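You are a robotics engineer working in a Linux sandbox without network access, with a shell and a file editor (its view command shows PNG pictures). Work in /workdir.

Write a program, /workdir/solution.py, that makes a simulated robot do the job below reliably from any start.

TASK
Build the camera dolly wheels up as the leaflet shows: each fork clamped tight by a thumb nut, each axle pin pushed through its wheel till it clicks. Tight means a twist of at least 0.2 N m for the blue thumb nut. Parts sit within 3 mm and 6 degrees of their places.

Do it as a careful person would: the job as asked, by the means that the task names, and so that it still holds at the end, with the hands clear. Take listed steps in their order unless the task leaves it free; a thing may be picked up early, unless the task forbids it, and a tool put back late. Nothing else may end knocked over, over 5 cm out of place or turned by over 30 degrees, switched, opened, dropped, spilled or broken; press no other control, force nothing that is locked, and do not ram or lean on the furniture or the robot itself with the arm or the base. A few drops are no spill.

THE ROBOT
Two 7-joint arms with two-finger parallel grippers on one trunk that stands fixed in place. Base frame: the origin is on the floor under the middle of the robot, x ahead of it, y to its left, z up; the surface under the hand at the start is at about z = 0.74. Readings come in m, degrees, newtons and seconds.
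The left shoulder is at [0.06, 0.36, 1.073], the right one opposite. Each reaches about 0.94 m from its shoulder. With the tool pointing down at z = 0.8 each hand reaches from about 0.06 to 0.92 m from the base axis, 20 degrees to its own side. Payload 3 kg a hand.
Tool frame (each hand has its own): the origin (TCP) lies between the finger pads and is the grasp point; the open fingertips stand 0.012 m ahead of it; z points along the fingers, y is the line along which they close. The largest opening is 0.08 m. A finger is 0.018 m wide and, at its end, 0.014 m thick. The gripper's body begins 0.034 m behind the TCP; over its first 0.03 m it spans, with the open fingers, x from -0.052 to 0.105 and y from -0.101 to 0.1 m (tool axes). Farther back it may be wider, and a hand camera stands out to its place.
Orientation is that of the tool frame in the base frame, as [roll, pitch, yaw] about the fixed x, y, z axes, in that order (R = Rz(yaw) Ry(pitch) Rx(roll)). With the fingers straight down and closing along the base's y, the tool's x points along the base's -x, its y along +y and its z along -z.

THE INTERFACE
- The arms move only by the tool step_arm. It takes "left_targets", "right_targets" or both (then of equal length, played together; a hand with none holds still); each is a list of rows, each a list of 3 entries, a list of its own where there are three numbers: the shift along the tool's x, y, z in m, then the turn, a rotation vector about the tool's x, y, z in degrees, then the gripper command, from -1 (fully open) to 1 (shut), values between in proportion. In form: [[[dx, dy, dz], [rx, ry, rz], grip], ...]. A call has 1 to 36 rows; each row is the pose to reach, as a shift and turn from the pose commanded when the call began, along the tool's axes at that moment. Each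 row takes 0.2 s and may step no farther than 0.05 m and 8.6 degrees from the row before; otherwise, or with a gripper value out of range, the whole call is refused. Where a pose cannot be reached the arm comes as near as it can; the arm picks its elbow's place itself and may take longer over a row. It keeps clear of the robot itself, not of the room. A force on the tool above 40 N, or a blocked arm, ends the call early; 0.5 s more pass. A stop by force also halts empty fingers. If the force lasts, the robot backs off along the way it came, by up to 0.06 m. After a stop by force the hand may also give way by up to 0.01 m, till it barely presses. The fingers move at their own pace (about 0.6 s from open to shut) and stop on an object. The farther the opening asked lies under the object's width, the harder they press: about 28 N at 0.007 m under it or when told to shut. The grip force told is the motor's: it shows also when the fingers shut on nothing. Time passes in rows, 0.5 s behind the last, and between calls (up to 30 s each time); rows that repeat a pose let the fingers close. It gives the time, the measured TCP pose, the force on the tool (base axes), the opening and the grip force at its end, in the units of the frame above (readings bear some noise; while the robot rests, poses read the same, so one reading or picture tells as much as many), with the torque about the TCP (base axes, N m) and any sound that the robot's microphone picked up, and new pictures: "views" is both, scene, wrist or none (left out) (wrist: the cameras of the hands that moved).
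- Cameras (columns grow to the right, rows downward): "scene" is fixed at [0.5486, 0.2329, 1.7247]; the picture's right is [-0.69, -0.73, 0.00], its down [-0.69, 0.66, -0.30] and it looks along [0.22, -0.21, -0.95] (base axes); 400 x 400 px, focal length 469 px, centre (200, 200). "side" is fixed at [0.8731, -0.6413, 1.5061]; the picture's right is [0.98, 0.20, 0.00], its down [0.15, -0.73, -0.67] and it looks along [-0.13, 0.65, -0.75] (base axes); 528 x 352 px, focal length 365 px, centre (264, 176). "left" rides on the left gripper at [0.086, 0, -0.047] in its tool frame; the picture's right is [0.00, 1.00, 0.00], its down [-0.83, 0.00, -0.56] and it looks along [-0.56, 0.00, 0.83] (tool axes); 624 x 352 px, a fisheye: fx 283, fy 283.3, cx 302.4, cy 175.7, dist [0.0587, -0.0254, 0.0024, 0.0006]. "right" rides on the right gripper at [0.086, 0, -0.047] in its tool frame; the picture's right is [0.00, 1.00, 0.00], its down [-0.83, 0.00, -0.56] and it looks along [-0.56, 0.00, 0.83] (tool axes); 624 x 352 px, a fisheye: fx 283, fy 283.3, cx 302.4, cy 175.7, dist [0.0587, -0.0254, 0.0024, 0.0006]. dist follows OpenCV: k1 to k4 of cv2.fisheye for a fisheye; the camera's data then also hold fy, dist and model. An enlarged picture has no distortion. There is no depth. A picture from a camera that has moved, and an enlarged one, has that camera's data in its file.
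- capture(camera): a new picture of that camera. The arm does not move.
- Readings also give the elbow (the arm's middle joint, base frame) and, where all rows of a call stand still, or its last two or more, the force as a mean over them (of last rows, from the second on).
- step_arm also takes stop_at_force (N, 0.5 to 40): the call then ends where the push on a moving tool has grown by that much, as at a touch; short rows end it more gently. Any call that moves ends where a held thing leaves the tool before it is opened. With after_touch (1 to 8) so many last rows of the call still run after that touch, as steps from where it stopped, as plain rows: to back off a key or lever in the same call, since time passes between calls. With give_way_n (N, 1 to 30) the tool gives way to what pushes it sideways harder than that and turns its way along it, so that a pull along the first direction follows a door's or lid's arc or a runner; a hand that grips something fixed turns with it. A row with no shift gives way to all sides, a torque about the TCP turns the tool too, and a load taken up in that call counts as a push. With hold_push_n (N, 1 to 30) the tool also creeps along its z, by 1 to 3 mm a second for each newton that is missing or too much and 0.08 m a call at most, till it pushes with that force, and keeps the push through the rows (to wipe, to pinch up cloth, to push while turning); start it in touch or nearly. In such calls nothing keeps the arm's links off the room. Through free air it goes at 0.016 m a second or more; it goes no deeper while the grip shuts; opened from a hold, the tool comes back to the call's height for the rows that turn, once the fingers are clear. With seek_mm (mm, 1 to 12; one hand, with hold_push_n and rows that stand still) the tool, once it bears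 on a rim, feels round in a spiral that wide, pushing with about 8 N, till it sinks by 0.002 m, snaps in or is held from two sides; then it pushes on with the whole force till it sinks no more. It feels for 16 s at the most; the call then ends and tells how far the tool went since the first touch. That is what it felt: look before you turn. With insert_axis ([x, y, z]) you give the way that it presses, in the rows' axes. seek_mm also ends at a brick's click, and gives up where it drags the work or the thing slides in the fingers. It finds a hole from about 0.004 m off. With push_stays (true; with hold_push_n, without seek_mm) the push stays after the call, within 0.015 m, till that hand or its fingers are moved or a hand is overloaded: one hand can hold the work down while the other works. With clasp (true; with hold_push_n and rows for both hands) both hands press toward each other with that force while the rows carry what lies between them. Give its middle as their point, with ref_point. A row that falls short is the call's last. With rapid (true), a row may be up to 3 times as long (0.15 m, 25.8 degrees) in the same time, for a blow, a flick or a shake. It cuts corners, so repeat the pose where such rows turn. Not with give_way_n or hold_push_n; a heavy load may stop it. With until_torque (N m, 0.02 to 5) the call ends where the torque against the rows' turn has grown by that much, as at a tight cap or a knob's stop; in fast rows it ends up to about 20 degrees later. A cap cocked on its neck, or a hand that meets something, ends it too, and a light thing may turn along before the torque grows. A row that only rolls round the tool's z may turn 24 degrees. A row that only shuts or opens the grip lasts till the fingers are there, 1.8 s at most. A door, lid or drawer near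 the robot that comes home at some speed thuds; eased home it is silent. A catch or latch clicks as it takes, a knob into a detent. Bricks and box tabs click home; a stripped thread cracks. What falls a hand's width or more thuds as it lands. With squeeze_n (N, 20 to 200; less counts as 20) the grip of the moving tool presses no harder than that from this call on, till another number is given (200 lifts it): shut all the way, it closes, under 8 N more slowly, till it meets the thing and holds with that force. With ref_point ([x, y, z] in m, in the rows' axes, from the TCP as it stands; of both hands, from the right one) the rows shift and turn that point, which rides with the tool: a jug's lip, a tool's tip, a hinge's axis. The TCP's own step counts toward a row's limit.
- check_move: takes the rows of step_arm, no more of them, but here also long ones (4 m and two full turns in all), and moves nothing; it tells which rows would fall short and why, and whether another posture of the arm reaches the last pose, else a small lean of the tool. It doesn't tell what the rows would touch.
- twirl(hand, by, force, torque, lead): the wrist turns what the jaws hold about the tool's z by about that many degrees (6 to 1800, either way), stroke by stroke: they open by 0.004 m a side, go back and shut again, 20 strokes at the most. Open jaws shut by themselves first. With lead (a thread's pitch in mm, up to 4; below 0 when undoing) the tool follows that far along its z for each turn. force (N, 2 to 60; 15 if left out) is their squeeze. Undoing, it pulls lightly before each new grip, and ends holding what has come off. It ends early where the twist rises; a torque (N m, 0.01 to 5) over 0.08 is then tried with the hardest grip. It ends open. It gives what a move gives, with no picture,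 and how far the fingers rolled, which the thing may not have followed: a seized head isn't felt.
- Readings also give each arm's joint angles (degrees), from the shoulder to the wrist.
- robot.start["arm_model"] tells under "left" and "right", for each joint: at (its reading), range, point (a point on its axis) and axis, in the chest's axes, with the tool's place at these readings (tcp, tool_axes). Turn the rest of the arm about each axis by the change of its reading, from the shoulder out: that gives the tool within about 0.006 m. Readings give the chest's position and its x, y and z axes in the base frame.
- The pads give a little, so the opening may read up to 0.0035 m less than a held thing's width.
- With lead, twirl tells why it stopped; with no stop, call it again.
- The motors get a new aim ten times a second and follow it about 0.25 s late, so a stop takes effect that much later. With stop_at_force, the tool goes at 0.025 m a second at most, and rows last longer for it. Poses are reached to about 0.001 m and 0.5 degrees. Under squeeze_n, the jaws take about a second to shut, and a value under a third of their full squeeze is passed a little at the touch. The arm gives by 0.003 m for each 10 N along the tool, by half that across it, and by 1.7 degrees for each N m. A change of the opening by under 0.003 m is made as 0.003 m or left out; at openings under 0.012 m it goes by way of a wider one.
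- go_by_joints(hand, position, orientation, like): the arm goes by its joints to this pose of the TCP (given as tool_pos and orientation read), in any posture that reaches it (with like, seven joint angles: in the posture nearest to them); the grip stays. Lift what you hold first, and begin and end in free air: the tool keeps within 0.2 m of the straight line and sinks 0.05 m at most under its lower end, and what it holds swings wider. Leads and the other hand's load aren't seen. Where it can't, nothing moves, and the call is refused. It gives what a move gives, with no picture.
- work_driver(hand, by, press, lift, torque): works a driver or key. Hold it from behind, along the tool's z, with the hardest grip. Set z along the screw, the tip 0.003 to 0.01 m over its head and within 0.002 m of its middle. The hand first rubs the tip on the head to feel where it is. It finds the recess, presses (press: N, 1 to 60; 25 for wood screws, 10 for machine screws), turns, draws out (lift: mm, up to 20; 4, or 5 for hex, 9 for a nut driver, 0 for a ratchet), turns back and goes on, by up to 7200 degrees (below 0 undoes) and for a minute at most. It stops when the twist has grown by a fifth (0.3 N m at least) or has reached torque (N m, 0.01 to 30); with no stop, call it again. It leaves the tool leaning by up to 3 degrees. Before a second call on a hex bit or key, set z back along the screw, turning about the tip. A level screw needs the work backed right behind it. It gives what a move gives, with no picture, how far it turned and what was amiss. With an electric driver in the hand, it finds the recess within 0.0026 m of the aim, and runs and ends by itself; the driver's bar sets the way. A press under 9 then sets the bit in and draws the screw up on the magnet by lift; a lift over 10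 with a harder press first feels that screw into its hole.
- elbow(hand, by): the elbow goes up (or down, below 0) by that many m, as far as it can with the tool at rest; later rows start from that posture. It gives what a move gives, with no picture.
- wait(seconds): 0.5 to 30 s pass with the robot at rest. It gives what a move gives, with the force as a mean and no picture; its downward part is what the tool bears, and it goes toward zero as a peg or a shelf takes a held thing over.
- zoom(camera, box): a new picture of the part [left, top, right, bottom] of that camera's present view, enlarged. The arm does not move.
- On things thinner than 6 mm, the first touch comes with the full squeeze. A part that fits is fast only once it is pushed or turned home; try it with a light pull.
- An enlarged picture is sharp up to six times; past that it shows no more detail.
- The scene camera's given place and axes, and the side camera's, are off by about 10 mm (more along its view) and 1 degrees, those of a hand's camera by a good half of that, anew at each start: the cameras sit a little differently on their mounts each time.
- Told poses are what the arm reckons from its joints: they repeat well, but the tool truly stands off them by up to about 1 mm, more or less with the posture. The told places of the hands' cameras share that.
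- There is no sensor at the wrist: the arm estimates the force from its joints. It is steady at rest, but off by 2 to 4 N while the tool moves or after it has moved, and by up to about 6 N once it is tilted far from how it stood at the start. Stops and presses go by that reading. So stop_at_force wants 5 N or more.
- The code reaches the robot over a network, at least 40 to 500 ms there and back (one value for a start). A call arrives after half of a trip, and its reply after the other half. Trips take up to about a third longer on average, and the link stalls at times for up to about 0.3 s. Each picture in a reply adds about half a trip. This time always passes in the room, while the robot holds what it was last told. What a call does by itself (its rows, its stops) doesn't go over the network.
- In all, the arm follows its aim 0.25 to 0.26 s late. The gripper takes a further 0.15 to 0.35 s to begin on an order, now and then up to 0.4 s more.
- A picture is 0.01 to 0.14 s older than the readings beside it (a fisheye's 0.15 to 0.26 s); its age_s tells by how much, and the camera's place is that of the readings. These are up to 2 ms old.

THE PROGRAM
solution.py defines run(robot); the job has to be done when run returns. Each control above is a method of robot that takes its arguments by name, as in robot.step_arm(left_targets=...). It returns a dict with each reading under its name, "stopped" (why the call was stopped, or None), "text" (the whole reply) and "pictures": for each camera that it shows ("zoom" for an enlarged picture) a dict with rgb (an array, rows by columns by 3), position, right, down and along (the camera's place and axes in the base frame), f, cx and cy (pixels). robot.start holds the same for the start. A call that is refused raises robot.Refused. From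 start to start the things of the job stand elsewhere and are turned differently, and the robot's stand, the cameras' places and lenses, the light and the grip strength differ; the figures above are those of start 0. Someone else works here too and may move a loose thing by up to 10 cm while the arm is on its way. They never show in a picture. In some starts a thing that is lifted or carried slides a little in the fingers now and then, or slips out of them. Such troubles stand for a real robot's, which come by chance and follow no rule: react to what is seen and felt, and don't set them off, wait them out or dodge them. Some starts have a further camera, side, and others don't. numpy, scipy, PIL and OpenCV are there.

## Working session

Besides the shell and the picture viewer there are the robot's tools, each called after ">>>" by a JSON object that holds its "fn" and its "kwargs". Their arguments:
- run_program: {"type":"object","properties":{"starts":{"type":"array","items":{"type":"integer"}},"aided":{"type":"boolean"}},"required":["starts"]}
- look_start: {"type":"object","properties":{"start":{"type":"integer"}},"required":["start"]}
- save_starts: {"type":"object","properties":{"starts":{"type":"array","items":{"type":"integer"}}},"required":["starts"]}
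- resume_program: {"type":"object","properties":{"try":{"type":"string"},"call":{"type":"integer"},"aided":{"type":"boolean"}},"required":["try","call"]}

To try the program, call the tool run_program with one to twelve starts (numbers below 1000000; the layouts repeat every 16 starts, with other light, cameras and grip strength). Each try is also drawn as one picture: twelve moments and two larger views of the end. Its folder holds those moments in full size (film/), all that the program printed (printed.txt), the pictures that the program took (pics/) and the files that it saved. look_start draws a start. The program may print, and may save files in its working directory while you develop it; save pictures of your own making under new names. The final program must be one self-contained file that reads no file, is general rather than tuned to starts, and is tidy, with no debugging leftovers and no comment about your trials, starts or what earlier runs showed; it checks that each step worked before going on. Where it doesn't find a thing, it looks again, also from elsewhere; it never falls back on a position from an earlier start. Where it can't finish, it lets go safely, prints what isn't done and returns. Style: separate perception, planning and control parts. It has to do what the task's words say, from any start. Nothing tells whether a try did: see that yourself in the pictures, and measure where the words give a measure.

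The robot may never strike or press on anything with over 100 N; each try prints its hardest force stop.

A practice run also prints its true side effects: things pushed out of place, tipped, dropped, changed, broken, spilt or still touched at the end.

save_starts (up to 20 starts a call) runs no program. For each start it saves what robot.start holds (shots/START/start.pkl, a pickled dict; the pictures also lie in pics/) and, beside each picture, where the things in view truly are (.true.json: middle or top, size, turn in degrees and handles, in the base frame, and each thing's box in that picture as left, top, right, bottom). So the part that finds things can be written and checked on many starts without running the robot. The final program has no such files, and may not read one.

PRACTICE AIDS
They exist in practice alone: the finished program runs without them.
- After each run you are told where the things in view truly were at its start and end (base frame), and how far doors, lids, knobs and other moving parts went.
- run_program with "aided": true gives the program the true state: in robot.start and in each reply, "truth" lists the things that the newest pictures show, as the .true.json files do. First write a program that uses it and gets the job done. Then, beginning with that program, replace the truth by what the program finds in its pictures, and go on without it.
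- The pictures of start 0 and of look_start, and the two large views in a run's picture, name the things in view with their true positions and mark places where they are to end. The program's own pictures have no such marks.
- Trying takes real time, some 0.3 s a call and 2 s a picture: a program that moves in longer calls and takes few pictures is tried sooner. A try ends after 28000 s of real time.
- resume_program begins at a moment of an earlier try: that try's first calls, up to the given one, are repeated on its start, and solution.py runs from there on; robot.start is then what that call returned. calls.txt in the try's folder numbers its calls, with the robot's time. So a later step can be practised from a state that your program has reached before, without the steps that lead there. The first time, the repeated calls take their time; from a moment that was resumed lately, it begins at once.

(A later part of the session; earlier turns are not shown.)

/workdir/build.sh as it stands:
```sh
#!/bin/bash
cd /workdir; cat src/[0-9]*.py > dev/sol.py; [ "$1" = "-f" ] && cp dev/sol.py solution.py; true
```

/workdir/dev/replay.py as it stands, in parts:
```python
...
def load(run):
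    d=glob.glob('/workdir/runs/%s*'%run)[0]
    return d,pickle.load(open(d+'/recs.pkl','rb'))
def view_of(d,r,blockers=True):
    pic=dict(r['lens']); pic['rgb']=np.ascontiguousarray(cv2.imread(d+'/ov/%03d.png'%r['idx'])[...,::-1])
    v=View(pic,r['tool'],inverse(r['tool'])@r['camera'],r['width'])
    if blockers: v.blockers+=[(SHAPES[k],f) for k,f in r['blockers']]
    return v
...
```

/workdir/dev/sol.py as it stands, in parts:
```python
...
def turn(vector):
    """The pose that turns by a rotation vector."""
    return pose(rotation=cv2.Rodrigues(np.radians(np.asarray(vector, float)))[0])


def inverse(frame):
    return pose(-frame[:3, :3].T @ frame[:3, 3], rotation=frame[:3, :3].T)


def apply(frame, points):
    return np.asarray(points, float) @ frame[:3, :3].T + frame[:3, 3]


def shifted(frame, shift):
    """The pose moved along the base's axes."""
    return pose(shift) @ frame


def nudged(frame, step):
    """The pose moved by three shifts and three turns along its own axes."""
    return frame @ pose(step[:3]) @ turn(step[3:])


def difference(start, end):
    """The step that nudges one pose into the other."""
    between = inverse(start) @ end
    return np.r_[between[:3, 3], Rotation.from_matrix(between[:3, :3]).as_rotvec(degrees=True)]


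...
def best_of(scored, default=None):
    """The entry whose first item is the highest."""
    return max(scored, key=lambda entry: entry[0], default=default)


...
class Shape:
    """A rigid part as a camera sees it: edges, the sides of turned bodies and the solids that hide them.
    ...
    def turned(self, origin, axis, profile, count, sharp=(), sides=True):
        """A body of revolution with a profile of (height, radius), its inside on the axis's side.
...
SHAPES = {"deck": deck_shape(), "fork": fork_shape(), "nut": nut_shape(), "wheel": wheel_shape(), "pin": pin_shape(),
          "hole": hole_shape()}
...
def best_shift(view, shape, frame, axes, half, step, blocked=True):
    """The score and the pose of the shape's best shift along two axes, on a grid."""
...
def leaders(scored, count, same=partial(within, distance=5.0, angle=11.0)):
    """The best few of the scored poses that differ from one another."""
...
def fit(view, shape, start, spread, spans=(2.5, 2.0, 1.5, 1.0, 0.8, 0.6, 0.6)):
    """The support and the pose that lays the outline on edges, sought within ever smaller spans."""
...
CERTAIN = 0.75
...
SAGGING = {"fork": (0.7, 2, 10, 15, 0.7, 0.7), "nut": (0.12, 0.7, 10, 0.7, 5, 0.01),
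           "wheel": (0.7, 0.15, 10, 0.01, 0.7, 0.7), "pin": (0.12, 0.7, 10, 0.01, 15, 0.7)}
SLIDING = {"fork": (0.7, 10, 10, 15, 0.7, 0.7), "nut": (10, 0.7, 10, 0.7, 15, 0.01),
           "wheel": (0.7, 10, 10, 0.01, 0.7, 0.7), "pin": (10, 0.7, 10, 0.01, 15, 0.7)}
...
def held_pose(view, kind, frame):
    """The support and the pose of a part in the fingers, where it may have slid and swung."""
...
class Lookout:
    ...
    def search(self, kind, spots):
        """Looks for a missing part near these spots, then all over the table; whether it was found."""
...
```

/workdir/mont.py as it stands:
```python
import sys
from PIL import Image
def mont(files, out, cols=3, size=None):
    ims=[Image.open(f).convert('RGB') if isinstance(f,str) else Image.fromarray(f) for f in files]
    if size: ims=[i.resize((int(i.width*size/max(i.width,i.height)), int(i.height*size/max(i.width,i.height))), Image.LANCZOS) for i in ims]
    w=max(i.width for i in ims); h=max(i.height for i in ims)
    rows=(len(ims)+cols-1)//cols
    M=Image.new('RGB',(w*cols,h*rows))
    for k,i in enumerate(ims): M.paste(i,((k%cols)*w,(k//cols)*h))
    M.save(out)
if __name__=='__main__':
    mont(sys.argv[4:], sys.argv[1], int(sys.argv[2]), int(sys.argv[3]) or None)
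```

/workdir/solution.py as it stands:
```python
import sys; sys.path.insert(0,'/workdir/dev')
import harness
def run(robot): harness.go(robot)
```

```bash
cd /workdir; python3 - <<'E'
import glob,re
for f in sorted(glob.glob('runs/0[1-3]*/log.txt')):
    n=f.split('/')[1]
    if int(n[:3])<26: continue
    L=open(f).read().split('\n')
    out=[]
    cur=None
    for l in L:
        if '== place_pin' in l: cur=[l.split('place_pin ')[1]]; out.append(cur)
        elif cur is not None:
            if 'held_pose' in l and ' pin ' in l:
                m=re.search(r'pin (\S+) \[(.*?)\]',l); v=[float(x) for x in m.group(2).split()]
                cur.append('H%s(x%.1f z%.1f p%.1f)'%(m.group(1),v[0],v[2],v[4]))
            elif 'stop_at_force=15' in l: cur.append('T' if 'TOUCH' in l else '-')
            elif 'along_its_way' in l and ' hole ' in l: cur.append('h'+l.split('hole ')[1][:4])
            elif 'along_its_way' in l and ' pin ' in l:
                m=re.search(r'pin (\S+) \[(.*?)\]',l); v=[float(x) for x in m.group(2).split()]
                cur.append('P%s@%.1f'%(m.group(1),v[0]))
            elif '==== advance' in l: cur=None
    print(n)
    for c in out: print('   ',' '.join(c))
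E
```

```text
026_start32
027_start35
028_start33
    right near right H0.84(x-0.0 z-0.5 p-0.2) - H0.85(x-0.0 z-0.0 p-0.1) - P0.74@15.6 P0.83@0.2
    right far right H0.85(x0.0 z-0.3 p0.2) - P0.76@15.5 P0.86@-0.1
    left near left H0.89(x0.0 z-1.0 p-1.8) - P0.73@23.5 P0.87@-0.0
    left far left H0.88(x-0.0 z-0.4 p1.2) - P0.84@15.6 P0.82@-0.1
028_start34
    right near right H0.83(x-0.0 z-0.3 p0.2) - H0.84(x-0.0 z0.0 p-0.2) - H0.84(x0.0 z0.1 p1.1) - P0.90@15.6 P0.90@-0.1
    right far right H0.85(x0.0 z0.0 p-0.6) - H0.76(x0.0 z0.2 p0.9) - H0.82(x-0.0 z-0.0 p-0.2) - P0.90@15.3 P0.86@-0.2
    left near left H0.87(x0.0 z-0.6 p-3.7) - P0.88@16.9 P0.91@0.1
    left far left H0.90(x-0.0 z-0.3 p-0.4) - P0.86@15.5 P0.89@0.0
028_start37
    left near left H0.90(x-0.0 z-0.3 p-0.4) - P0.68@15.1 P0.79@0.0
    right near right H0.76(x-0.0 z0.0 p0.2) - P0.88@15.1 P0.85@-0.0
    left far left H0.90(x0.0 z-0.1 p-0.1) - P0.82@15.5 P0.91@-0.6
    right far right H0.88(x-0.0 z0.0 p-0.1) - P0.87@15.6 P0.86@-0.1
028_start38
    left near left H0.87(x-1.5 z-2.8 p-2.9) - P0.88@15.8 P0.87@0.0
    left far left H0.82(x-0.0 z-0.8 p0.3) - P0.83@15.6 P0.88@0.0
    right near right H0.85(x-0.0 z-0.3 p-0.2) - P0.82@15.5 P0.92@-0.0
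    right far right H0.79(x0.0 z-0.8 p-1.3) - P0.88@23.8 P0.92@0.1
029_start34
030_start34
031_start34
032_start34
033_start39
033_start40
    right near right H0.76(x0.0 z-0.2 p0.7) - h0.35 P0.81@15.9 P0.86@-0.1
    left near left H0.86(x0.0 z0.1 p1.3) - h0.88 P0.86@15.9 P0.91@-0.7
    left far left H0.83(x-0.0 z-0.0 p-0.1) - h0.62 P0.77@15.5 P0.91@0.1
    right far right H0.73(x-0.0 z-0.9 p0.9) - h0.96 P0.82@16.2 P0.78@-0.3
033_start41
    right near right H0.87(x-0.0 z-0.3 p-0.1) - h0.72 P0.83@15.1 P0.85@0.1
    right far right H0.87(x-0.0 z-0.1 p-0.3) - h0.78 P0.82@15.1 P0.83@0.1
    left near left H0.83(x-0.0 z-0.3 p0.1) - h0.73 P0.87@15.2 P0.89@-0.1
    left far left H0.82(x-0.0 z-0.5 p0.0) - h0.59 P0.87@15.5 P0.86@-0.2
033_start42
    left near left H0.78(x-0.0 z-0.2 p0.6) - h0.88 P0.80@15.6 P0.97@-0.2
    right near right H0.96(x-0.0 z-0.2 p0.0) - h0.83 P0.89@15.4 P0.95@0.1
    right far right H0.92(x-0.0 z-0.4 p1.1) - h0.76 P0.89@15.8 P0.96@0.0
    left far left H0.89(x0.0 z-0.1 p0.5) - h0.91 P0.85@15.4 P0.95@-0.1
034_start10
034_start13
034_start3
034_start7
035_start43
    left near left H0.86(x-0.0 z0.2 p-0.3) - h0.40 P0.86@15.3 P0.87@0.0
    left far left H0.84(x-0.0 z-0.2 p0.0) - h0.40 P0.89@15.4 P0.89@0.0
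    right near right H0.94(x-0.0 z-0.1 p0.2) - h0.85 P0.86@15.9 P0.94@0.1
    right far right H0.88(x0.1 z-1.6 p-2.5) - h0.84 P0.85@15.6 P0.85@0.3
035_start44
    right near right H0.82(x-0.0 z-0.7 p0.9) - h0.67 P0.84@15.7 P0.96@0.0
    left near left H0.93(x0.0 z-0.4 p0.5) - h0.44 P0.83@15.9 P0.90@0.1
    left far left H0.87(x0.0 z-0.3 p1.1) - h0.96 P0.86@15.7 P0.94@-0.1
    right far right H0.77(x-0.0 z-1.4 p1.4) - h0.79 P0.91@15.7 P0.99@-0.0
035_start46
    left near left H0.90(x-0.0 z-0.0 p-0.3) - h0.98 P0.91@15.4 P0.98@-0.1
    right near right H0.90(x0.0 z-0.2 p-1.6) - h0.80 P0.83@15.8 P0.91@0.2
    right far right H0.93(x-0.0 z-0.6 p0.3) - h0.85 P0.90@15.5 P0.94@0.0
    left far left H0.83(x0.0 z-0.1 p-0.0) - h0.94 P0.90@15.7 P0.97@-0.0
035_start55
    left near left H0.78(x-0.0 z-0.4 p-0.2) - h0.78 P0.83@15.6 P0.78@-0.1
    right near right H0.75(x-0.0 z-0.2 p0.1) - h0.96 P0.87@15.3 P0.77@0.0
    left far left H0.86(x-0.0 z-0.5 p0.0) - h0.41 P0.75@15.5 P0.77@0.0
    right far right H0.84(x-0.0 z0.5 p-1.0) - h0.97 P0.87@15.8 P0.91@0.1
037_start49
    right near right H0.93(x0.0 z-0.3 p0.1) - h0.44 P0.89@15.2 P0.92@0.1
    left near left H0.90(x-0.0 z-0.2 p0.3) - h0.76 P0.83@14.6 P0.90@-0.2
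    left far left H0.72(x-0.0 z-0.1 p-0.1) - h0.83 P0.87@15.2 P0.96@0.0
    right far right H0.92(x0.0 z0.1 p0.4) - h0.90 P0.88@15.6 P0.89@-0.0
037_start51
    left near left H0.86(x0.0 z-0.8 p-3.1) - h0.92 P0.87@15.0 P0.95@0.0
    right near right H0.89(x0.0 z-0.1 p0.5) - h0.84 P0.77@14.9 P0.86@-0.1
    right far right H0.93(x0.0 z-0.3 p0.2) - h0.71 P0.84@15.0 P0.85@-0.1
    left far left H0.71(x-0.0 z-0.8 p1.1) - h0.74 P0.88@15.2 P0.92@0.1
037_start52
    left near left H0.94(x-0.0 z-0.5 p0.3) - h0.96 P0.89@15.8 P0.91@0.1
    left far left H0.88(x-0.0 z0.1 p-0.6) - h0.96 P0.91@15.5 P0.87@-0.0
    right near right H0.83(x-0.0 z-0.2 p0.3) - h0.46 P0.80@15.8 P0.82@0.1
    right far right H0.87(x-0.0 z-0.8 p0.1) - h0.57 P0.80@15.4 P0.90@-0.0
037_start53
    left near left H0.57(x3.1 z0.6 p-9.8) - h0.00 H0.70(x-6.4 z1.1 p27.3) H0.66(x0.0 z-0.2 p-4.1)
    left near left H0.47(x-0.0 z0.1 p-0.8) T h0.38 P0.18@17.7 P0.17@23.9 P0.27@4.8 P0.00@6.3
    right near right H0.79(x0.1 z-1.3 p-3.7) - h0.82 P0.83@15.6 P0.86@-0.1
    right far right H0.88(x-0.0 z-0.3 p0.5) - h0.44 P0.81@15.6 P0.73@0.2
    left near left H0.67(x0.0 z-0.5 p-0.0) - h0.11 H0.87(x0.1 z0.8 p6.5) H0.71(x-0.0 z0.1 p0.1) T h0.18 H0.82(x0.0 z0.3 p6.0) H0.84(x-0.0 z0.3 p0.6)
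    left near left H0.77(x0.0 z-1.2 p0.4) - h0.32 P0.00@23.5 P0.00@13.9
    left near left H0.67(x3.2 z-1.0 p-11.6)
037_start54
    right near right H0.86(x0.0 z-0.6 p0.0) - h0.40 P0.82@15.3 P0.83@-0.2
    left near left H0.88(x-0.0 z-0.1 p-0.7) - h0.98 P0.89@15.6 P0.88@-0.2
    left far left H0.88(x-0.2 z-1.2 p-3.6) - h0.98 P0.89@15.9 P0.91@-0.0
    right far right H0.85(x-0.0 z-0.5 p0.4) - h0.37 P0.74@14.9 P0.83@0.0
037_start56
    left near left H0.89(x-0.0 z-0.5 p0.8) - h0.87 P0.87@15.4 P0.89@-0.1
    left far left H0.88(x-0.0 z0.6 p-0.4) - h0.88 P0.87@15.4 P0.92@-0.3
    right near right H0.87(x-0.0 z-0.4 p-0.0) - h0.89 P0.83@15.6 P0.86@0.0
    right far right H0.87(x-0.0 z-0.0 p-0.2) - h0.97 P0.85@15.4 P0.89@0.0
037_start57
    right near right H0.90(x-0.0 z-0.3 p0.1) - h0.42 P0.80@15.2 P0.86@0.1
    left near left H0.91(x0.0 z-0.0 p0.5) - h0.96 P0.81@16.0 P0.82@0.1
    left far left H0.81(x0.0 z-0.0 p0.3) - h0.90 P0.79@15.5 P0.88@0.1
    right far right H0.87(x0.0 z-0.4 p0.3) - h0.46 P0.79@15.2 P0.89@0.0
037_start58
    left near left H0.82(x0.0 z0.1 p0.2) - h0.70 P0.83@14.7 P0.74@-0.3
    right near right H0.83(x0.0 z-0.5 p-0.4) - h0.76 P0.85@15.5 P0.93@0.1
    right far right H0.68(x0.0 z-0.2 p-1.6) - h0.65 P0.81@15.4 P0.90@0.0
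    left far left H0.85(x-0.0 z-1.1 p0.6) - h0.57 P0.79@14.7 P0.56@-0.0 P0.88@0.0
037_start59
    left near left H0.81(x-0.0 z-0.5 p-0.3) - h0.34 P0.81@15.6 P0.83@-0.1
    right near right H0.91(x0.0 z0.0 p-0.3) - h0.39 P0.89@15.2 P0.94@-0.1
    left far left H0.85(x0.2 z-2.7 p-4.0) - h0.15 H0.78(x-0.0 z0.1 p-0.3) - h0.26 P0.55@15.6 P0.74@15.7 P0.84@-0.0
    right far right H0.92(x0.0 z0.1 p0.2) - h0.87 P0.89@15.7 P0.90@-0.0
037_start60
    right near right H0.78(x-0.0 z-0.5 p0.3) - h0.78 P0.77@15.4 P0.88@0.0
    left near left H0.96(x0.0 z-0.3 p-0.4) T h0.12 H0.77(x-0.0 z-1.9 p0.1) - h0.92 P0.88@15.8 P0.92@-0.0
    left far left H0.91(x-0.0 z0.1 p-0.6) - h0.82 P0.91@15.4 P0.91@-0.0
    right far right H0.81(x-0.0 z-0.4 p-0.1) - h0.61 P0.77@15.5 P0.91@-0.1
037_start61
    left near left H0.85(x0.0 z-0.5 p-0.1) - h0.85 P0.85@15.1 P0.89@-0.0
    right near right H0.79(x-0.0 z-0.3 p0.2) - h0.39 P0.86@15.7 P0.89@-0.1
    right far right H0.86(x-0.0 z-0.0 p0.1) - h0.41 P0.69@15.5 P0.72@0.0
    left far left H0.78(x-0.0 z-0.0 p-0.2) - h0.23 H0.75(x-0.0 z-0.0 p-0.2) - h0.25 P0.77@14.9 P0.95@0.1
037_start62
    left near left H0.87(x0.0 z-0.2 p-0.1) - h0.41 P0.91@15.5 P0.90@-0.0
    right near right H0.82(x-0.0 z-0.1 p-0.7) - h0.31 P0.90@15.5 P0.94@0.0
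    left far left H0.89(x0.0 z0.2 p0.1) - h0.90 P0.92@15.3 P0.93@-0.1
    right far right H0.70(x0.0 z-0.9 p0.0) - h0.22 H0.76(x-0.0 z-0.4 p2.2) - h0.24 H0.86(x0.0 z0.1 p0.5) - P0.91@15.9 P0.90@-0.0
```

```bash
cd /workdir; cat dev/replay.py; cat dev/pv.py | head -40; R=runs/037_start53/ov; python3 - <<'E'
import cv2,numpy as np
R='/workdir/runs/037_start53/ov/'
rows=[]
for ext in('png','jpg'):
    rows.append(np.hstack([cv2.resize(cv2.imread(R+'%03d.%s'%(i,ext))[400:624,200:424],None,fx=2,fy=2,interpolation=cv2.INTER_CUBIC) for i in (63,72,96,124)]))
cv2.imwrite('/workdir/m1.png',np.vstack(rows))
E
```

```text
from pv import *
import glob
def load(run):
    d=glob.glob('/workdir/runs/%s*'%run)[0]
    return d,pickle.load(open(d+'/recs.pkl','rb'))
def view_of(d,r,blockers=True):
    pic=dict(r['lens']); pic['rgb']=np.ascontiguousarray(cv2.imread(d+'/ov/%03d.png'%r['idx'])[...,::-1])
    v=View(pic,r['tool'],inverse(r['tool'])@r['camera'],r['width'])
    if blockers: v.blockers+=[(SHAPES[k],f) for k,f in r['blockers']]
    return v
def shape_of(r):
    if r.get('shape') is None: return SHAPES[r['kind']]
    s=SHAPES['deck'].around((0,0,0),1); s.edges,s.sides=r['shape']; return s
import sys,pickle,importlib; sys.path.insert(0,'/workdir'); sys.path.insert(0,'/workdir/dev')
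import numpy as np, cv2
import sol as S
from sol import *
from mont import mont
np.set_printoptions(precision=1 if 'harness' in sys.modules else 2,suppress=True,linewidth=170)
def toolof(read,h):
    return pose(np.array(read[h+'_tool_pos'])*1000,rotation=Rotation.from_euler('xyz',read[h+'_orientation'],degrees=True).as_matrix())
def views(run,mount,idx=None):
    L=pickle.load(open('/workdir/runs/%s/log.pkl'%run,'rb'))
    return [View(e['pic'],toolof(e['read'],e['cam']),mount,e['read'][e['cam']+'_width']*1000) for k,e in enumerate(L) if idx is None or k in idx]
def draw(view,items,up=1,base=None,first=0):
    im=np.ascontiguousarray(view.rgb.copy() if base is None else base)
    if up>1: im=cv2.resize(im,None,fx=up,fy=up,interpolation=cv2.INTER_CUBIC)
    for k,(shape,frame) in enumerate(items,first):
        _,px,n=view.outline(shape,frame)
        for p,m in zip(px,n):
            p=(p+0.5)*up-0.5; t=np.array([-m[1],m[0]])*3
            cv2.line(im,tuple(np.rint((p-t)*16).astype(int)),tuple(np.rint((p+t)*16).astype(int)),[(255,0,255),(0,255,255),(255,255,0)][k%3],1,cv2.LINE_AA,4)
    return im
M0=nudged(NOMINAL_MOUNT,np.array([7.3,3.4,-3.3,.11,-.26,-.34]))
```

View /workdir/m1.png

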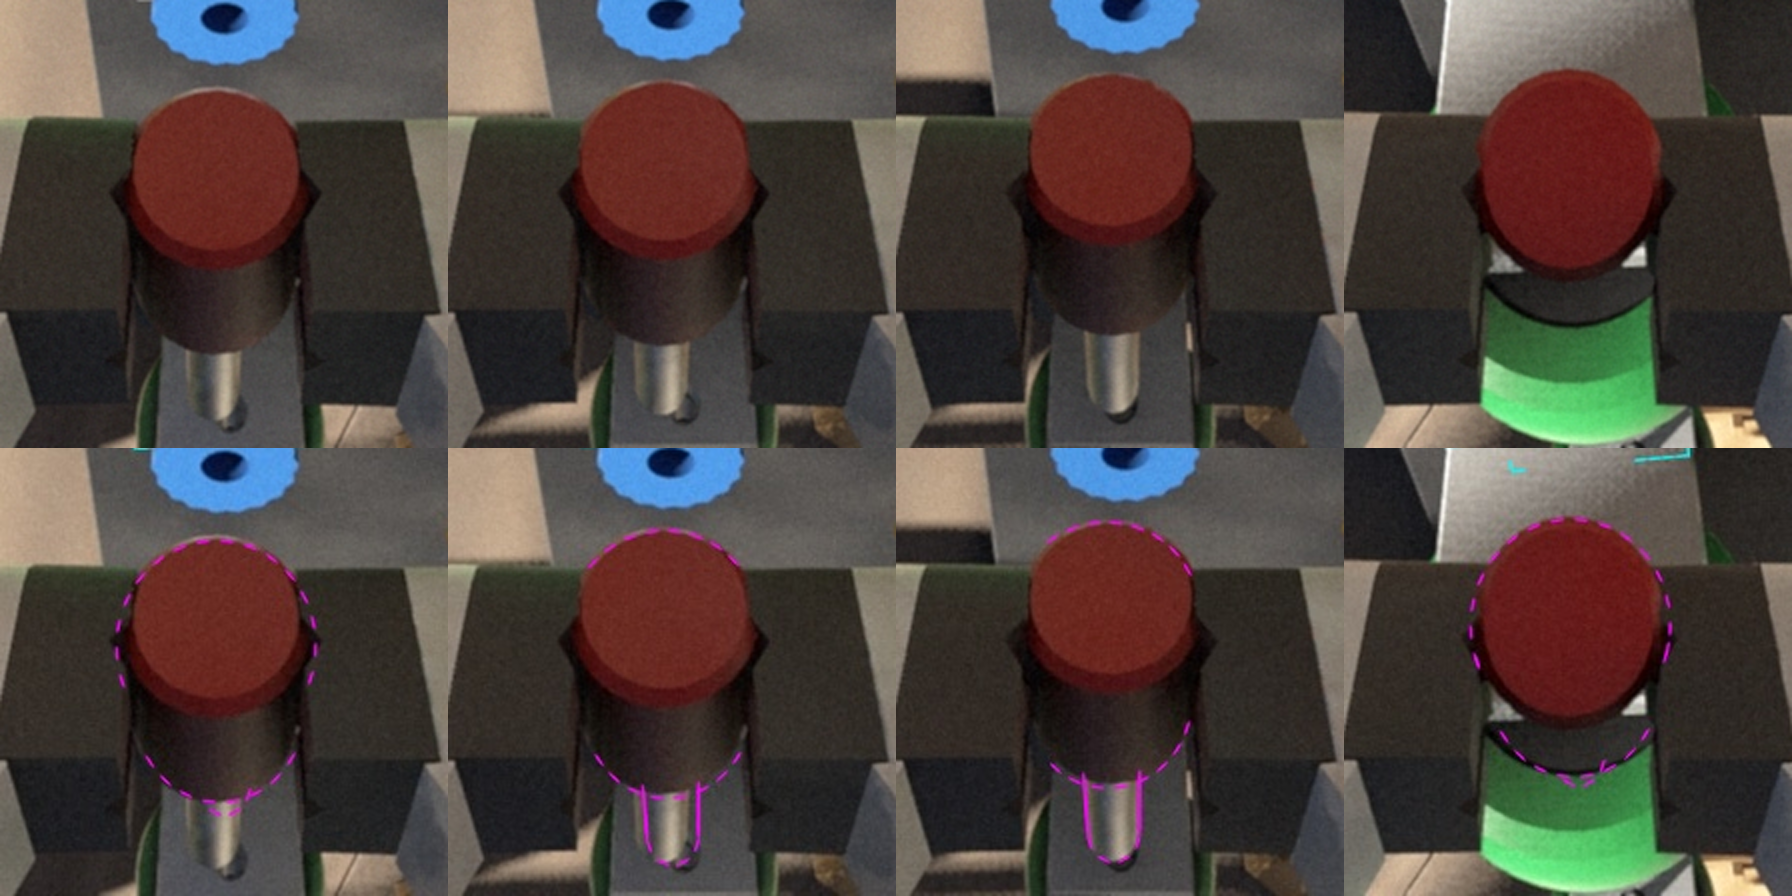

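```bash
cd /workdir; grep -E " mount \[|held_pose" runs/037_start53/log.txt | cut -c1-140 | head -40; cat dev/t_deck.py
```

```text
  24.2 #8 mount [-0.02, -7.56, 11.11, -0.02, -0.45, -0.31] 0.09
  24.2 #8 mount [-0.02, -7.57, 11.12, -0.07, -0.37, -0.25] 0.09
  24.2 #8 mount [-0.02, -7.57, 11.12, -0.07, -0.37, -0.25] 0.09
  24.2 #8 mount [-0.02, -7.57, 11.12, -0.07, -0.37, -0.25] 0.09
  28.7 #10 mount [-0.55, -2.08, 15.47, -0.6, -0.27, -0.12] 0.13
  28.7 #10 mount [-0.29, -0.73, 15.97, -0.25, -0.19, -0.36] 0.09
  28.7 #10 mount [-0.4, -0.65, 15.99, -0.24, -0.15, -0.41] 0.09
  28.7 #10 mount [-0.41, -0.65, 15.99, -0.24, -0.15, -0.41] 0.09
  33.2 #12 mount [1.2, -0.46, 15.99, -0.08, -0.62, 0.35] 0.13
  33.2 #12 mount [1.18, -0.46, 15.98, -0.08, -0.62, 0.31] 0.13
  33.2 #12 mount [1.18, -0.46, 15.98, -0.08, -0.61, 0.31] 0.13
  33.2 #12 mount [1.18, -0.47, 15.98, -0.08, -0.61, 0.31] 0.13
  37.0 #14 mount [1.15, -0.6, 16.11, -0.1, -0.64, 1.31] 0.29
  37.0 #14 mount [1.17, -0.59, 16.12, -0.1, -0.64, 1.33] 0.29
  37.0 #14 mount [1.17, -0.59, 16.12, -0.09, -0.64, 1.33] 0.29
  37.0 #14 mount [1.17, -0.59, 16.12, -0.09, -0.64, 1.33] 0.29
  41.5 #16 mount [1.29, -0.8, 16.17, -0.19, -0.7, 1.36] 0.29
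  41.5 #16 mount [1.29, -0.8, 16.17, -0.19, -0.7, 1.36] 0.29
  41.5 #16 mount [1.29, -0.8, 16.17, -0.19, -0.7, 1.36] 0.29
  41.5 #16 mount [1.29, -0.8, 16.17, -0.19, -0.7, 1.36] 0.29
  62.8 #23 mount [0.0, 0.42, -0.62, 0.21, -0.46, -0.31] 0.03
  62.8 #23 mount [0.0, 0.43, -0.63, 0.21, -0.46, -0.31] 0.03
  62.8 #23 mount [0.0, 0.43, -0.63, 0.21, -0.46, -0.31] 0.03
  62.8 #23 mount [0.0, 0.43, -0.63, 0.21, -0.46, -0.31] 0.03
  67.2 #25 mount [-3.52, 0.75, 0.41, -0.32, 0.03, -0.95] 0.11
  67.2 #25 mount [-3.48, 0.81, 0.44, -0.31, 0.02, -0.94] 0.11
  67.2 #25 mount [-3.47, 0.81, 0.45, -0.31, 0.01, -0.93] 0.11
  67.2 #25 mount [-3.46, 0.81, 0.45, -0.31, 0.01, -0.93] 0.11
  71.6 #27 mount [-0.84, 0.51, 0.73, -0.53, -0.72, 0.0] 0.12
  71.6 #27 mount [-0.65, 0.64, 0.76, -0.5, -0.78, -0.06] 0.14
  71.6 #27 mount [-0.66, 0.64, 0.76, -0.5, -0.78, -0.06] 0.14
  71.6 #27 mount [-0.66, 0.64, 0.76, -0.5, -0.78, -0.06] 0.14
  75.4 #29 mount [-0.65, 0.74, 0.79, -0.47, -0.78, -0.42] 0.15
  75.4 #29 mount [-0.66, 0.74, 0.78, -0.46, -0.78, -0.43] 0.14
  75.4 #29 mount [-0.67, 0.75, 0.78, -0.46, -0.77, -0.43] 0.14
  75.4 #29 mount [-0.68, 0.74, 0.78, -0.46, -0.77, -0.44] 0.14
  79.8 #31 mount [-1.0, 0.69, 0.74, -0.48, -0.65, -0.54] 0.16
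  79.8 #31 mount [-1.25, 0.69, 0.76, -0.48, -0.56, -0.62] 0.13
  79.8 #31 mount [-1.45, 0.67, 0.79, -0.49, -0.48, -0.69] 0.12
  79.8 #31 mount [-1.45, 0.68, 0.78, -0.48, -0.48, -0.68] 0.12
from replay import *
import os
import sys
for run in sys.argv[1:]:
    d,recs=load(run)
    states=sorted((int(os.path.basename(f)[:-4]),f) for f in glob.glob(d+'/states/*.pkl'))
    log=open(d+'/log.txt').read().split('\n')
    for r in recs:
        if r['name']!='detect' or r['kind']!='deck' or not r['result']: continue
        n=int([l for l in log if 'detect p%d deck'%r['idx'] in l][0].split('#')[1].split()[0])
        prev=[f for k,f in states if k<=n]
        if not prev: continue
        st=pickle.load(open(prev[-1],'rb')); b=Bench(); b.deck=st['deck']
        for s,(p,g) in zip(b.sites,st['sites']): s.parts=p
        v=view_of(d,r); out=[]; known=b.deck
        for sc,f in r['result']:
            b.deck=at_rest('deck',f)@pose(yaw=180*(abs(wrapped(yaw_of(f)-yaw_of(known)))>90))
            m=b.mounted(); s2=support(v.behind(m),SHAPES['deck'],b.deck)
            fs=[fit(v,SHAPES[k],fr,RESTING)[0] for k,fr in m if k=='fork']
            out.append('%.2f>%.2f forks %s d%.0f'%(sc,s2,np.round(fs,2).tolist(),np.linalg.norm(b.deck[:2,3]-known[:2,3])))
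        print(run[-2:],r['idx'],' | '.join(out))
```

```bash
cd /workdir; cat src/32_grasps.py
```

```text
# ----------------------------------------------------------------------------------------------
# Planning: grasps and moves
# ----------------------------------------------------------------------------------------------

# A grip is the tool's pose in a part's frame. These are the ones with which the parts are mounted.
GRIPS = {"fork": [tool_pose((SLOT_X, 0, 30.0), heading) for heading in (90, -90)],
         "nut": [tool_pose((0, 0, z), 0) for z in (16.0, 18.5)],
         "wheel": [tool_pose((0, 0, 23.0), heading) for heading in (90, -90)],
         "pin": [tool_pose((PIN_HEAD / 2, 0, z), 180) for z in (6.5, 8.0)]}
WIDTHS = {"fork": 30.0, "nut": 25.0, "wheel": 18.0, "pin": 15.0}
SEAT_YAWS = {"fork": (0,), "nut": (90, -90), "wheel": (0, 180), "pin": (0,)}
HOVERS = {"fork": (-34, 0, -22), "nut": (-12, 0, -24), "wheel": (-22, 0, -42), "pin": (-35, 0, -48)}

# Where a toppled part can be pinched: the point, the line along which the fingers close, the width.
PINCHES = {"fork": [((SLOT_X, 0, z), X, 30.0) for z in (18, 30)] + [((x, 0, 2), Y, 38.0) for x in (12, 26)],
           "nut": [((0, 0, 10), Y, 25.0)],
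           "wheel": [((0, 0, 12), X, 18.0), ((0, 0, 0), Y, 50.0)],
           "pin": [((PIN_HEAD / 2, 0, 0), Y, 15.0)]}

HAND_BOXES = [((-52, -101, -110), (52, 101, -34)), ((0, -35, -80), (105, 35, -34))]
GAPE = 13.0
LOOK_HEIGHT = 62.0
MOST_LEAN = 45
REACH_DOUBT = 3.0

Grasp = namedtuple("Grasp", "cost tool grip width")


def hand_boxes(width):
    """The room that the hand takes when it is opened for a thing of this width."""
    return np.array(gripper_shape(width + GAPE).boxes + HAND_BOXES, float)


def hand_bottom(tool, width):
    return tool[2, 3] + (hand_boxes(width) * tool[2, :3]).min(1).sum(1).min()


def clearance(tool, width, obstacles):
    """The least room between the open hand and the obstacles."""
    points = apply(inverse(tool), obstacles)
    points = points[np.abs(points).max(1) < 135]
    gaps = [np.maximum(np.maximum(low - points, points - high), 0) for low, high in hand_boxes(width)]
    return np.linalg.norm(gaps, axis=2).min(initial=25.0)


def spins(kind, part):
    """The poses of a part that cannot be told from this one."""
    if kind == "fork":
        return [part]
    axis = part[:3, 2 if kind == "nut" else 0]
    level = unit(np.cross(Z, axis) + 1e-6 * np.cross(axis, X))
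    if kind == "nut":
        first = pose(part[:3, 3], rotation=np.column_stack([np.cross(level, axis), level, axis]))
        return [first @ pose(yaw=angle) for angle in range(0, 360, 15)]
    first = pose(part[:3, 3], rotation=np.column_stack([axis, level, np.cross(axis, level)]))
    near_top = np.arange(-MOST_LEAN, MOST_LEAN + 1, 2.5)
    return [first @ turn(angle * X) for angle in (near_top if abs(axis[2]) < 0.3 else range(0, 360, 15))]


def tilt_of(kind, part):
    """How far a part is tipped from the way that it is mounted."""
    upright = part[2, 2] if kind in ("fork", "nut") else np.hypot(part[2, 1], part[2, 2])
    return np.degrees(np.arccos(np.clip(upright, -1, 1)))


def can_approach(reach, tool):
    return reach.allows(tool, tool @ pose(-LOOK_HEIGHT * Z), shifted(tool, 32 * Z))


def grasp_cost(bench, reach, tool, room):
    """What speaks against a grasp: little room, a leaning or twisted hand, and having failed before."""
    return 0.5 * max(0, 10 - room) ** 2 + lean_of(tool) / 2 + reach.twist(tool) / 30 + 40 * bench.failures(tool)


def mounting_grasps(bench, reach, kind, part):
    """The grasps of a loose part with which it can be mounted straight away."""
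    obstacles, floor, width, grasps = bench.obstacles(part), lowest(kind, part), WIDTHS[kind], []
    for spun, grip in itertools.product(spins(kind, part), GRIPS[kind]):
        tool, shallow = spun @ grip, grip[2, 3] - GRIPS[kind][0][2, 3]
        if lean_of(tool) < MOST_LEAN + 1 and can_approach(reach, tool) and hand_bottom(tool, width) > floor - 1.2:
            room = clearance(tool, width, obstacles)
            if room >= 2:
                grasps.append(Grasp(grasp_cost(bench, reach, tool, room) + 12 * shallow, tool, grip, width))
    return grasps


def laying(kind, grip, width):
    """How a held part is laid down most nearly upright: the cost, the tool's lean and its height."""
    options = []
    for lean in range(-MOST_LEAN - 10, MOST_LEAN + 1, 5):
        tool = tool_pose((0, 0, 0), 0, lean)
        part = tool @ inverse(grip)
        bottom = lowest(kind, part)
        drop = max(0.0, bottom - hand_bottom(tool, width) + 1.5)
        options.append((tilt_of(kind, part) + 3 * drop + (lean / 20) ** 2, lean, TABLE_Z - bottom + drop))
    return cheapest(options)


def pinch_poses(kind, part):
    """Tool poses that pinch a part however it lies, clear of what it lies on, each with the width."""
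    floor = lowest(kind, part) + 2.0
    for spun, (point, line, width), sign in itertools.product(spins(kind, part), PINCHES[kind], (1, -1)):
        across = sign * spun[:3, :3] @ line
        if abs(across[2]) > 0.35 or (kind == "wheel" and width < 20 and spun[2, 2] < 0.995):
            continue
        down = unit(across[2] * across - Z)
        plumb = pose(apply(spun, point), rotation=np.column_stack([np.cross(across, down), across, down]))
        for lean in (-50, -40, -30, -15, 0, 15, 25, 30, 35):
            tool = plumb @ turn(-lean * Y)
            rise = max(0.0, floor - hand_bottom(tool, width))
            if rise * abs(tool[2, 0]) < 7.5 and rise * abs(tool[2, 2]) < 10:
                yield shifted(tool, rise * Z), width


def righting_grasps(bench, reach, kind, part):
    """The grasps of a loose part with which it can be laid down elsewhere, as upright as may be."""
    obstacles, grasps = np.vstack([bench.obstacles(part), apply(part, SHAPES[kind].points)]), []
    for tool, width in pinch_poses(kind, part):
        if can_approach(reach, tool):
            grip, room = inverse(part) @ tool, clearance(tool, width, obstacles)
            cost = grasp_cost(bench, reach, tool, room) + 2 * laying(kind, grip, width)[0] + 60 * (room < 1)
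            grasps.append(Grasp(cost, tool, grip, width))
    return grasps


def any_grasps(bench, reach, kind, part):
    return mounting_grasps(bench, reach, kind, part) or righting_grasps(bench, reach, kind, part)


def placings(reach, kind, seat, grip):
    """The turns of a part about the vertical with which an arm can bring it to its seat, each with a cost."""
    options = []
    for yaw in SEAT_YAWS[kind]:
        tool = seat @ pose(yaw=yaw) @ grip
        if reach.allows(tool, tool @ pose(HOVERS[kind])):
            options.append((-reach.roll(tool) if kind == "nut" else reach.twist(tool), yaw))
    return options


def grasps_for(bench, reach, kind, site, grasps):
    """Those of the grasps with which the site is reached, even if it turns out a little farther off."""
    seat = shifted(bench.seat(site, kind), REACH_DOUBT * X)
    return [grasp for grasp in grasps if placings(reach, kind, seat, grasp.grip)]


def next_move(bench, arms, kind, active):
    """The cheapest way to mount one more part of a kind: the cost, the arm, the loose part and the site."""
    moves, midline = [], bench.deck[1, 3]
    for arm, part in itertools.product(arms, bench.loose[kind]):
        grasps, place = mounting_grasps(bench, arm.reach, kind, part), middle(kind, part)
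        for site in bench.due(kind):
            grasp, seat = cheapest(grasps_for(bench, arm.reach, kind, site, grasps)), bench.seat(site)[:3, 3]
            if grasp:
                across = sum(max(0, -arm.reach.sign * (spot[1] - midline)) for spot in (place, seat))
                order = abs(place[1] - midline) if kind == "fork" else 10 * (arm is not active)
                moves.append((grasp.cost + across + order + seat[0] / 20, arm, part, site))
    return cheapest(moves)


def next_shift(bench, arms, kind, parts):
    """The cheapest way to take up one of these parts so as to lay it down better: the cost, arm and part."""
    return cheapest((grasp.cost, arm, part) for arm, part in itertools.product(arms, parts)
                    for grasp in any_grasps(bench, arm.reach, kind, part))


def spare_place(bench, arm, users):
    """The cost and the tool's pose of laying the held part on a free spot, best where one of the users can take it."""
    kind, grip, width = arm.load
    _, lean, height = laying(kind, grip, width)
    obstacles, spots, options = bench.obstacles(), [], []
    for spot in itertools.product(range(610, 881, 30), range(-420, 421, 30), [TABLE_Z]):
        room = np.linalg.norm(obstacles[:, :2] - spot[:2], axis=1).min() - RADII[kind]
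        excess = min(user.reach.excess(tool_pose(spot + 20 * Z, 0)) for user in users)
        if room > 8 and not intrusion([bench.deck], [spot], 0) and arm.reach.excess(tool_pose(spot, 0)) < 0:
            way = np.linalg.norm(spot - arm.tool[:3, 3])
            spots.append((way / 8 + max(0, 55 - room) + 2 * max(0, excess + 25) + max(0, 660 - spot[0]) / 5, spot))
    for (cost, spot), heading in itertools.product(sorted(spots)[:15], range(0, 360, 30)):
        tool = tool_pose((0, 0, height), heading, lean)
        tool = shifted(tool, (spot - middle(kind, tool @ inverse(grip))) * (1, 1, 0))
        if can_approach(arm.reach, tool):
            cramped = 0.5 * max(0, 15 - clearance(tool, width, obstacles)) ** 2
            rolled = abs(abs(arm.reach.roll(tool)) - 75) / 15
            options.append((cost + cramped + rolled + 40 * bench.failures(tool), tool))
    options.sort(key=lambda option: option[0])
    handy = (option for option in options
             if any(mounting_grasps(bench, user.reach, kind, option[1] @ inverse(grip)) for user in users))
    return next(handy, cheapest(options))
```

```bash
cd /workdir; ./build.sh; cat > dev/t_held.py <<'E'
from replay import *
import sys,time
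def held_old(view,kind,frame): return S.held_pose(view,kind,frame)
def held_new(view, kind, frame):
    shape = SHAPES[kind]
    sagged = best_of(fit(view, shape, shifted(frame, aside * view.tool[:3, 1]), SAGGING[kind]) for aside in (0, -0.9, 0.9))
    starts=[sagged[1]]
    if sagged[0] < CERTAIN:
        swings = [0] if kind == "wheel" else range(-30, 31, 5)
        swung = [view.tool @ turn(swing * Y) @ inverse(view.tool) @ frame for swing in swings]
        scored = [best_shift(view, shape, start, view.tool[:3, [0, 2]].T, 14.0, 1.5) for start in swung]
        starts += [start for _, start in leaders(scored, 4)]
    slid = best_of(fit(view, shape, start, SLIDING[kind]) for start in starts)
    return slid if slid[0] > sagged[0] + 0.12 else sagged
kind=sys.argv[1]
TIP={'pin':(-36,0,0),'fork':(0,0,0),'nut':(0,0,0),'wheel':(0,0,0)}[kind]
stats={}
for run in sorted(glob.glob('/workdir/runs/03[357]_*')):
    name=run.split('/')[-1]
    try: d,recs=load(name)
    except Exception: continue
    rs=[r for r in recs if r['name']=='held_pose' and r['kind']==kind]
    for r in (rs if '53' in name[-2:] else rs[:int(sys.argv[2])]):
        v=view_of(d,r); prior=r['args'][0]; ref=held_new(v,kind,prior); row=[]
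        for fn in(held_old,held_new):
            for dy in(0,-1.1,1.1):
                s,f=fn(v,kind,shifted(prior,dy*v.tool[:3,1])); e=np.linalg.norm(apply(f,TIP)-apply(ref[1],TIP))
                row.append((s,e)); stats.setdefault((fn.__name__,dy),[]).append(e)
        if max(e for s,e in row)>1 or abs(ref[0]-r['result'][0])>.05: print(name,r['idx'],'rec %.2f'%r['result'][0],'ref %.2f'%ref[0],difference(prior,ref[1]).round(1),' '.join('%.2f/%.1f'%x for x in row),flush=True)
for k,e in stats.items(): print(k,len(e),'>1:',sum(np.array(e)>1),'>2:',sum(np.array(e)>2))
E
cd dev; time python3 t_held.py pin 4
```

```text
033_start40 97 rec 0.73 ref 0.73 [-0.  -0.6 -0.9 -0.   0.9  0.4] 0.73/0.0 0.49/14.6 0.73/0.1 0.73/0.0 0.74/0.0 0.73/0.0
033_start41 73 rec 0.87 ref 0.87 [-0.  -0.3 -0.3 -0.  -0.1  0.1] 0.87/0.0 0.55/25.9 0.88/0.0 0.87/0.0 0.87/0.0 0.88/0.0
035_start43 84 rec 0.88 ref 0.89 [ 0.   0.2 -1.6 -0.  -2.4 -0.1] 0.88/0.1 0.89/0.0 0.76/3.6 0.89/0.0 0.89/0.0 0.88/0.1
037_start49 73 rec 0.90 ref 0.90 [ 0.   0.2 -0.2 -0.   0.3  0.3] 0.90/0.0 0.88/0.0 0.75/2.6 0.90/0.0 0.90/0.0 0.90/0.0
037_start53 63 rec 0.57 ref 0.54 [ 0.   0.9 -0.1 -0.  -1.3 -0. ] 0.57/6.0 0.57/0.1 0.48/7.1 0.54/0.0 0.57/0.1 0.48/0.6
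037_start53 65 rec 0.70 ref 0.70 [-6.4  0.5  1.1 -0.  27.3 -0.1] 0.70/0.0 0.70/9.9 0.53/18.5 0.70/0.0 0.70/9.9 0.53/18.5
037_start53 67 rec 0.66 ref 0.66 [ 0.   0.4 -0.2 -0.  -4.1 -0.2] 0.66/0.0 0.55/0.4 0.53/1.6 0.66/0.0 0.65/0.1 0.67/0.0
037_start53 72 rec 0.47 ref 0.63 [ 0.   1.1 -0.1 -0.  -0.8 -0.4] 0.47/1.2 0.64/0.0 0.61/8.8 0.63/0.0 0.67/0.2 0.61/8.8
037_start53 83 rec 0.79 ref 0.79 [ 0.1 -0.1 -1.3 -0.  -3.7  0.3] 0.79/0.0 0.71/0.7 0.78/1.5 0.79/0.0 0.82/1.4 0.78/1.5
037_start53 96 rec 0.67 ref 0.67 [ 0.   0.8 -0.5 -0.  -0.  -0.4] 0.67/0.0 0.65/0.0 0.35/2.7 0.67/0.0 0.67/0.0 0.68/0.0
037_start53 98 rec 0.87 ref 0.87 [ 0.1 -0.1  0.8 -0.   6.5 -0.2] 0.87/0.0 0.79/0.2 0.77/2.7 0.87/0.0 0.87/0.0 0.86/0.1
037_start53 102 rec 0.82 ref 0.83 [ 0.  -0.3 -0.   0.   3.3 -0.2] 0.82/2.1 0.81/2.4 0.79/0.6 0.83/0.0 0.81/2.2 0.83/1.8
037_start53 105 rec 0.84 ref 0.84 [-0.  -0.   0.3  0.   0.6 -0. ] 0.84/0.0 0.83/0.2 0.88/1.3 0.84/0.0 0.84/0.0 0.88/1.3
037_start53 111 rec 0.77 ref 0.77 [ 0.   1.  -1.2  0.   0.4 -0.7] 0.77/0.0 0.66/0.1 0.32/2.4 0.77/0.0 0.76/0.0 0.82/0.2
037_start53 124 rec 0.67 ref 0.67 [  3.2  -0.   -1.    0.  -11.6  -0. ] 0.67/0.0 0.60/0.9 0.65/1.8 0.67/0.0 0.60/0.9 0.65/1.8
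037_start54 77 rec 0.88 ref 0.88 [-0.   0.3 -0.1 -0.  -0.7 -0.2] 0.88/0.0 0.85/0.0 0.51/24.0 0.88/0.0 0.87/0.0 0.87/0.0
037_start54 82 rec 0.88 ref 0.87 [ 0.1  0.4 -1.  -0.  -3.7 -0.1] 0.88/0.3 0.87/0.0 0.39/5.6 0.87/0.0 0.88/0.0 0.48/2.7
037_start57 73 rec 0.87 ref 0.87 [ 0.  -0.3 -0.4 -0.   0.3  0.2] 0.87/0.0 0.61/20.7 0.86/0.0 0.87/0.0 0.88/0.0 0.87/0.0
037_start59 74 rec 0.91 ref 0.91 [ 0.  -0.4 -0.  -0.  -0.4  0.6] 0.91/0.1 0.45/15.9 0.89/0.1 0.91/0.0 0.91/0.1 0.91/0.1
037_start59 81 rec 0.78 ref 0.78 [-0.   0.   0.1 -0.  -0.3 -0.2] 0.78/0.0 0.74/0.3 0.78/1.0 0.78/0.0 0.79/0.2 0.78/1.0
037_start60 87 rec 0.77 ref 0.91 [-0.6  0.  -2.5 -0.  -2.5 -0.1] 0.77/2.3 0.90/0.8 0.89/0.4 0.91/0.0 0.91/0.0 0.91/0.1
('held_old', 0) 85 >1: 4 >2: 3
('held_old', -1.1) 85 >1: 6 >2: 6
('held_old', 1.1) 85 >1: 15 >2: 10
('held_new', 0) 85 >1: 0 >2: 0
('held_new', -1.1) 85 >1: 3 >2: 2
('held_new', 1.1) 85 >1: 8 >2: 3
real	1m10.410s
user	1m8.357s
sys	0m1.464s
```

```bash
cd /workdir/dev; cat > t_ring.py <<'E'
from replay import *
def pin2(sharp):
    shape = Shape(2.5)
    head = [(0, 0), (0, 6.8), (1.1, 7.9), (PIN_HEAD - 1.1, 7.9), (PIN_HEAD, 6.8), (PIN_HEAD, 0)]
    shape.turned((0, 0, 0), X, head, 24, sharp=sharp)
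    shape.turned((0, 0, 0), X, [(-PIN_SHAFT, 0), (-PIN_SHAFT, 1), (5.5 - PIN_SHAFT, 3), (0, 3)], 8)
    shape.rods.append((np.zeros(3), X, 0, PIN_HEAD, 7.9))
    return shape
shapes={'old':pin2((1,)),'4':pin2((1,4)),'3':pin2((1,3)),'34':pin2((1,3,4))}
res={}
for run in sorted(glob.glob('/workdir/runs/03[357]_*')):
    name=run.split('/')[-1]
    try: d,recs=load(name)
    except Exception: continue
    for r in recs:
        if r['kind']!='pin' or r['name'].startswith('detect') or r['result'][0]<.7: continue
        f=r['result'][1] if r['name']!='along_its_way' else nudged(r['args'][0],r['result'][1])
        v=view_of(d,r)
        res.setdefault(r['name'],[]).append([fit(v,s,f,(.3,.3,.3,.01,.5,.5),(.8,.6))[0] for s in shapes.values()])
for k,x in res.items():
    x=np.array(x); print(k,len(x)); print(np.percentile(x,[0,5,25,50,90],axis=0).T)
E
time python3 t_ring.py
```

```text
relocate 81
[[0.73 0.8  0.87 0.91 0.95]
 [0.7  0.79 0.86 0.9  0.94]
 [0.68 0.79 0.84 0.9  0.94]
 [0.67 0.77 0.84 0.89 0.94]]
held_pose 83
[[0.7  0.75 0.81 0.86 0.92]
 [0.59 0.68 0.75 0.81 0.87]
 [0.57 0.72 0.81 0.86 0.92]
 [0.51 0.64 0.77 0.82 0.88]]
along_its_way 147
[[0.72 0.77 0.83 0.87 0.93]
 [0.72 0.77 0.83 0.87 0.93]
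 [0.68 0.75 0.81 0.83 0.89]
 [0.68 0.75 0.81 0.83 0.89]]
real	0m40.410s
user	0m35.835s
sys	0m4.430s
```

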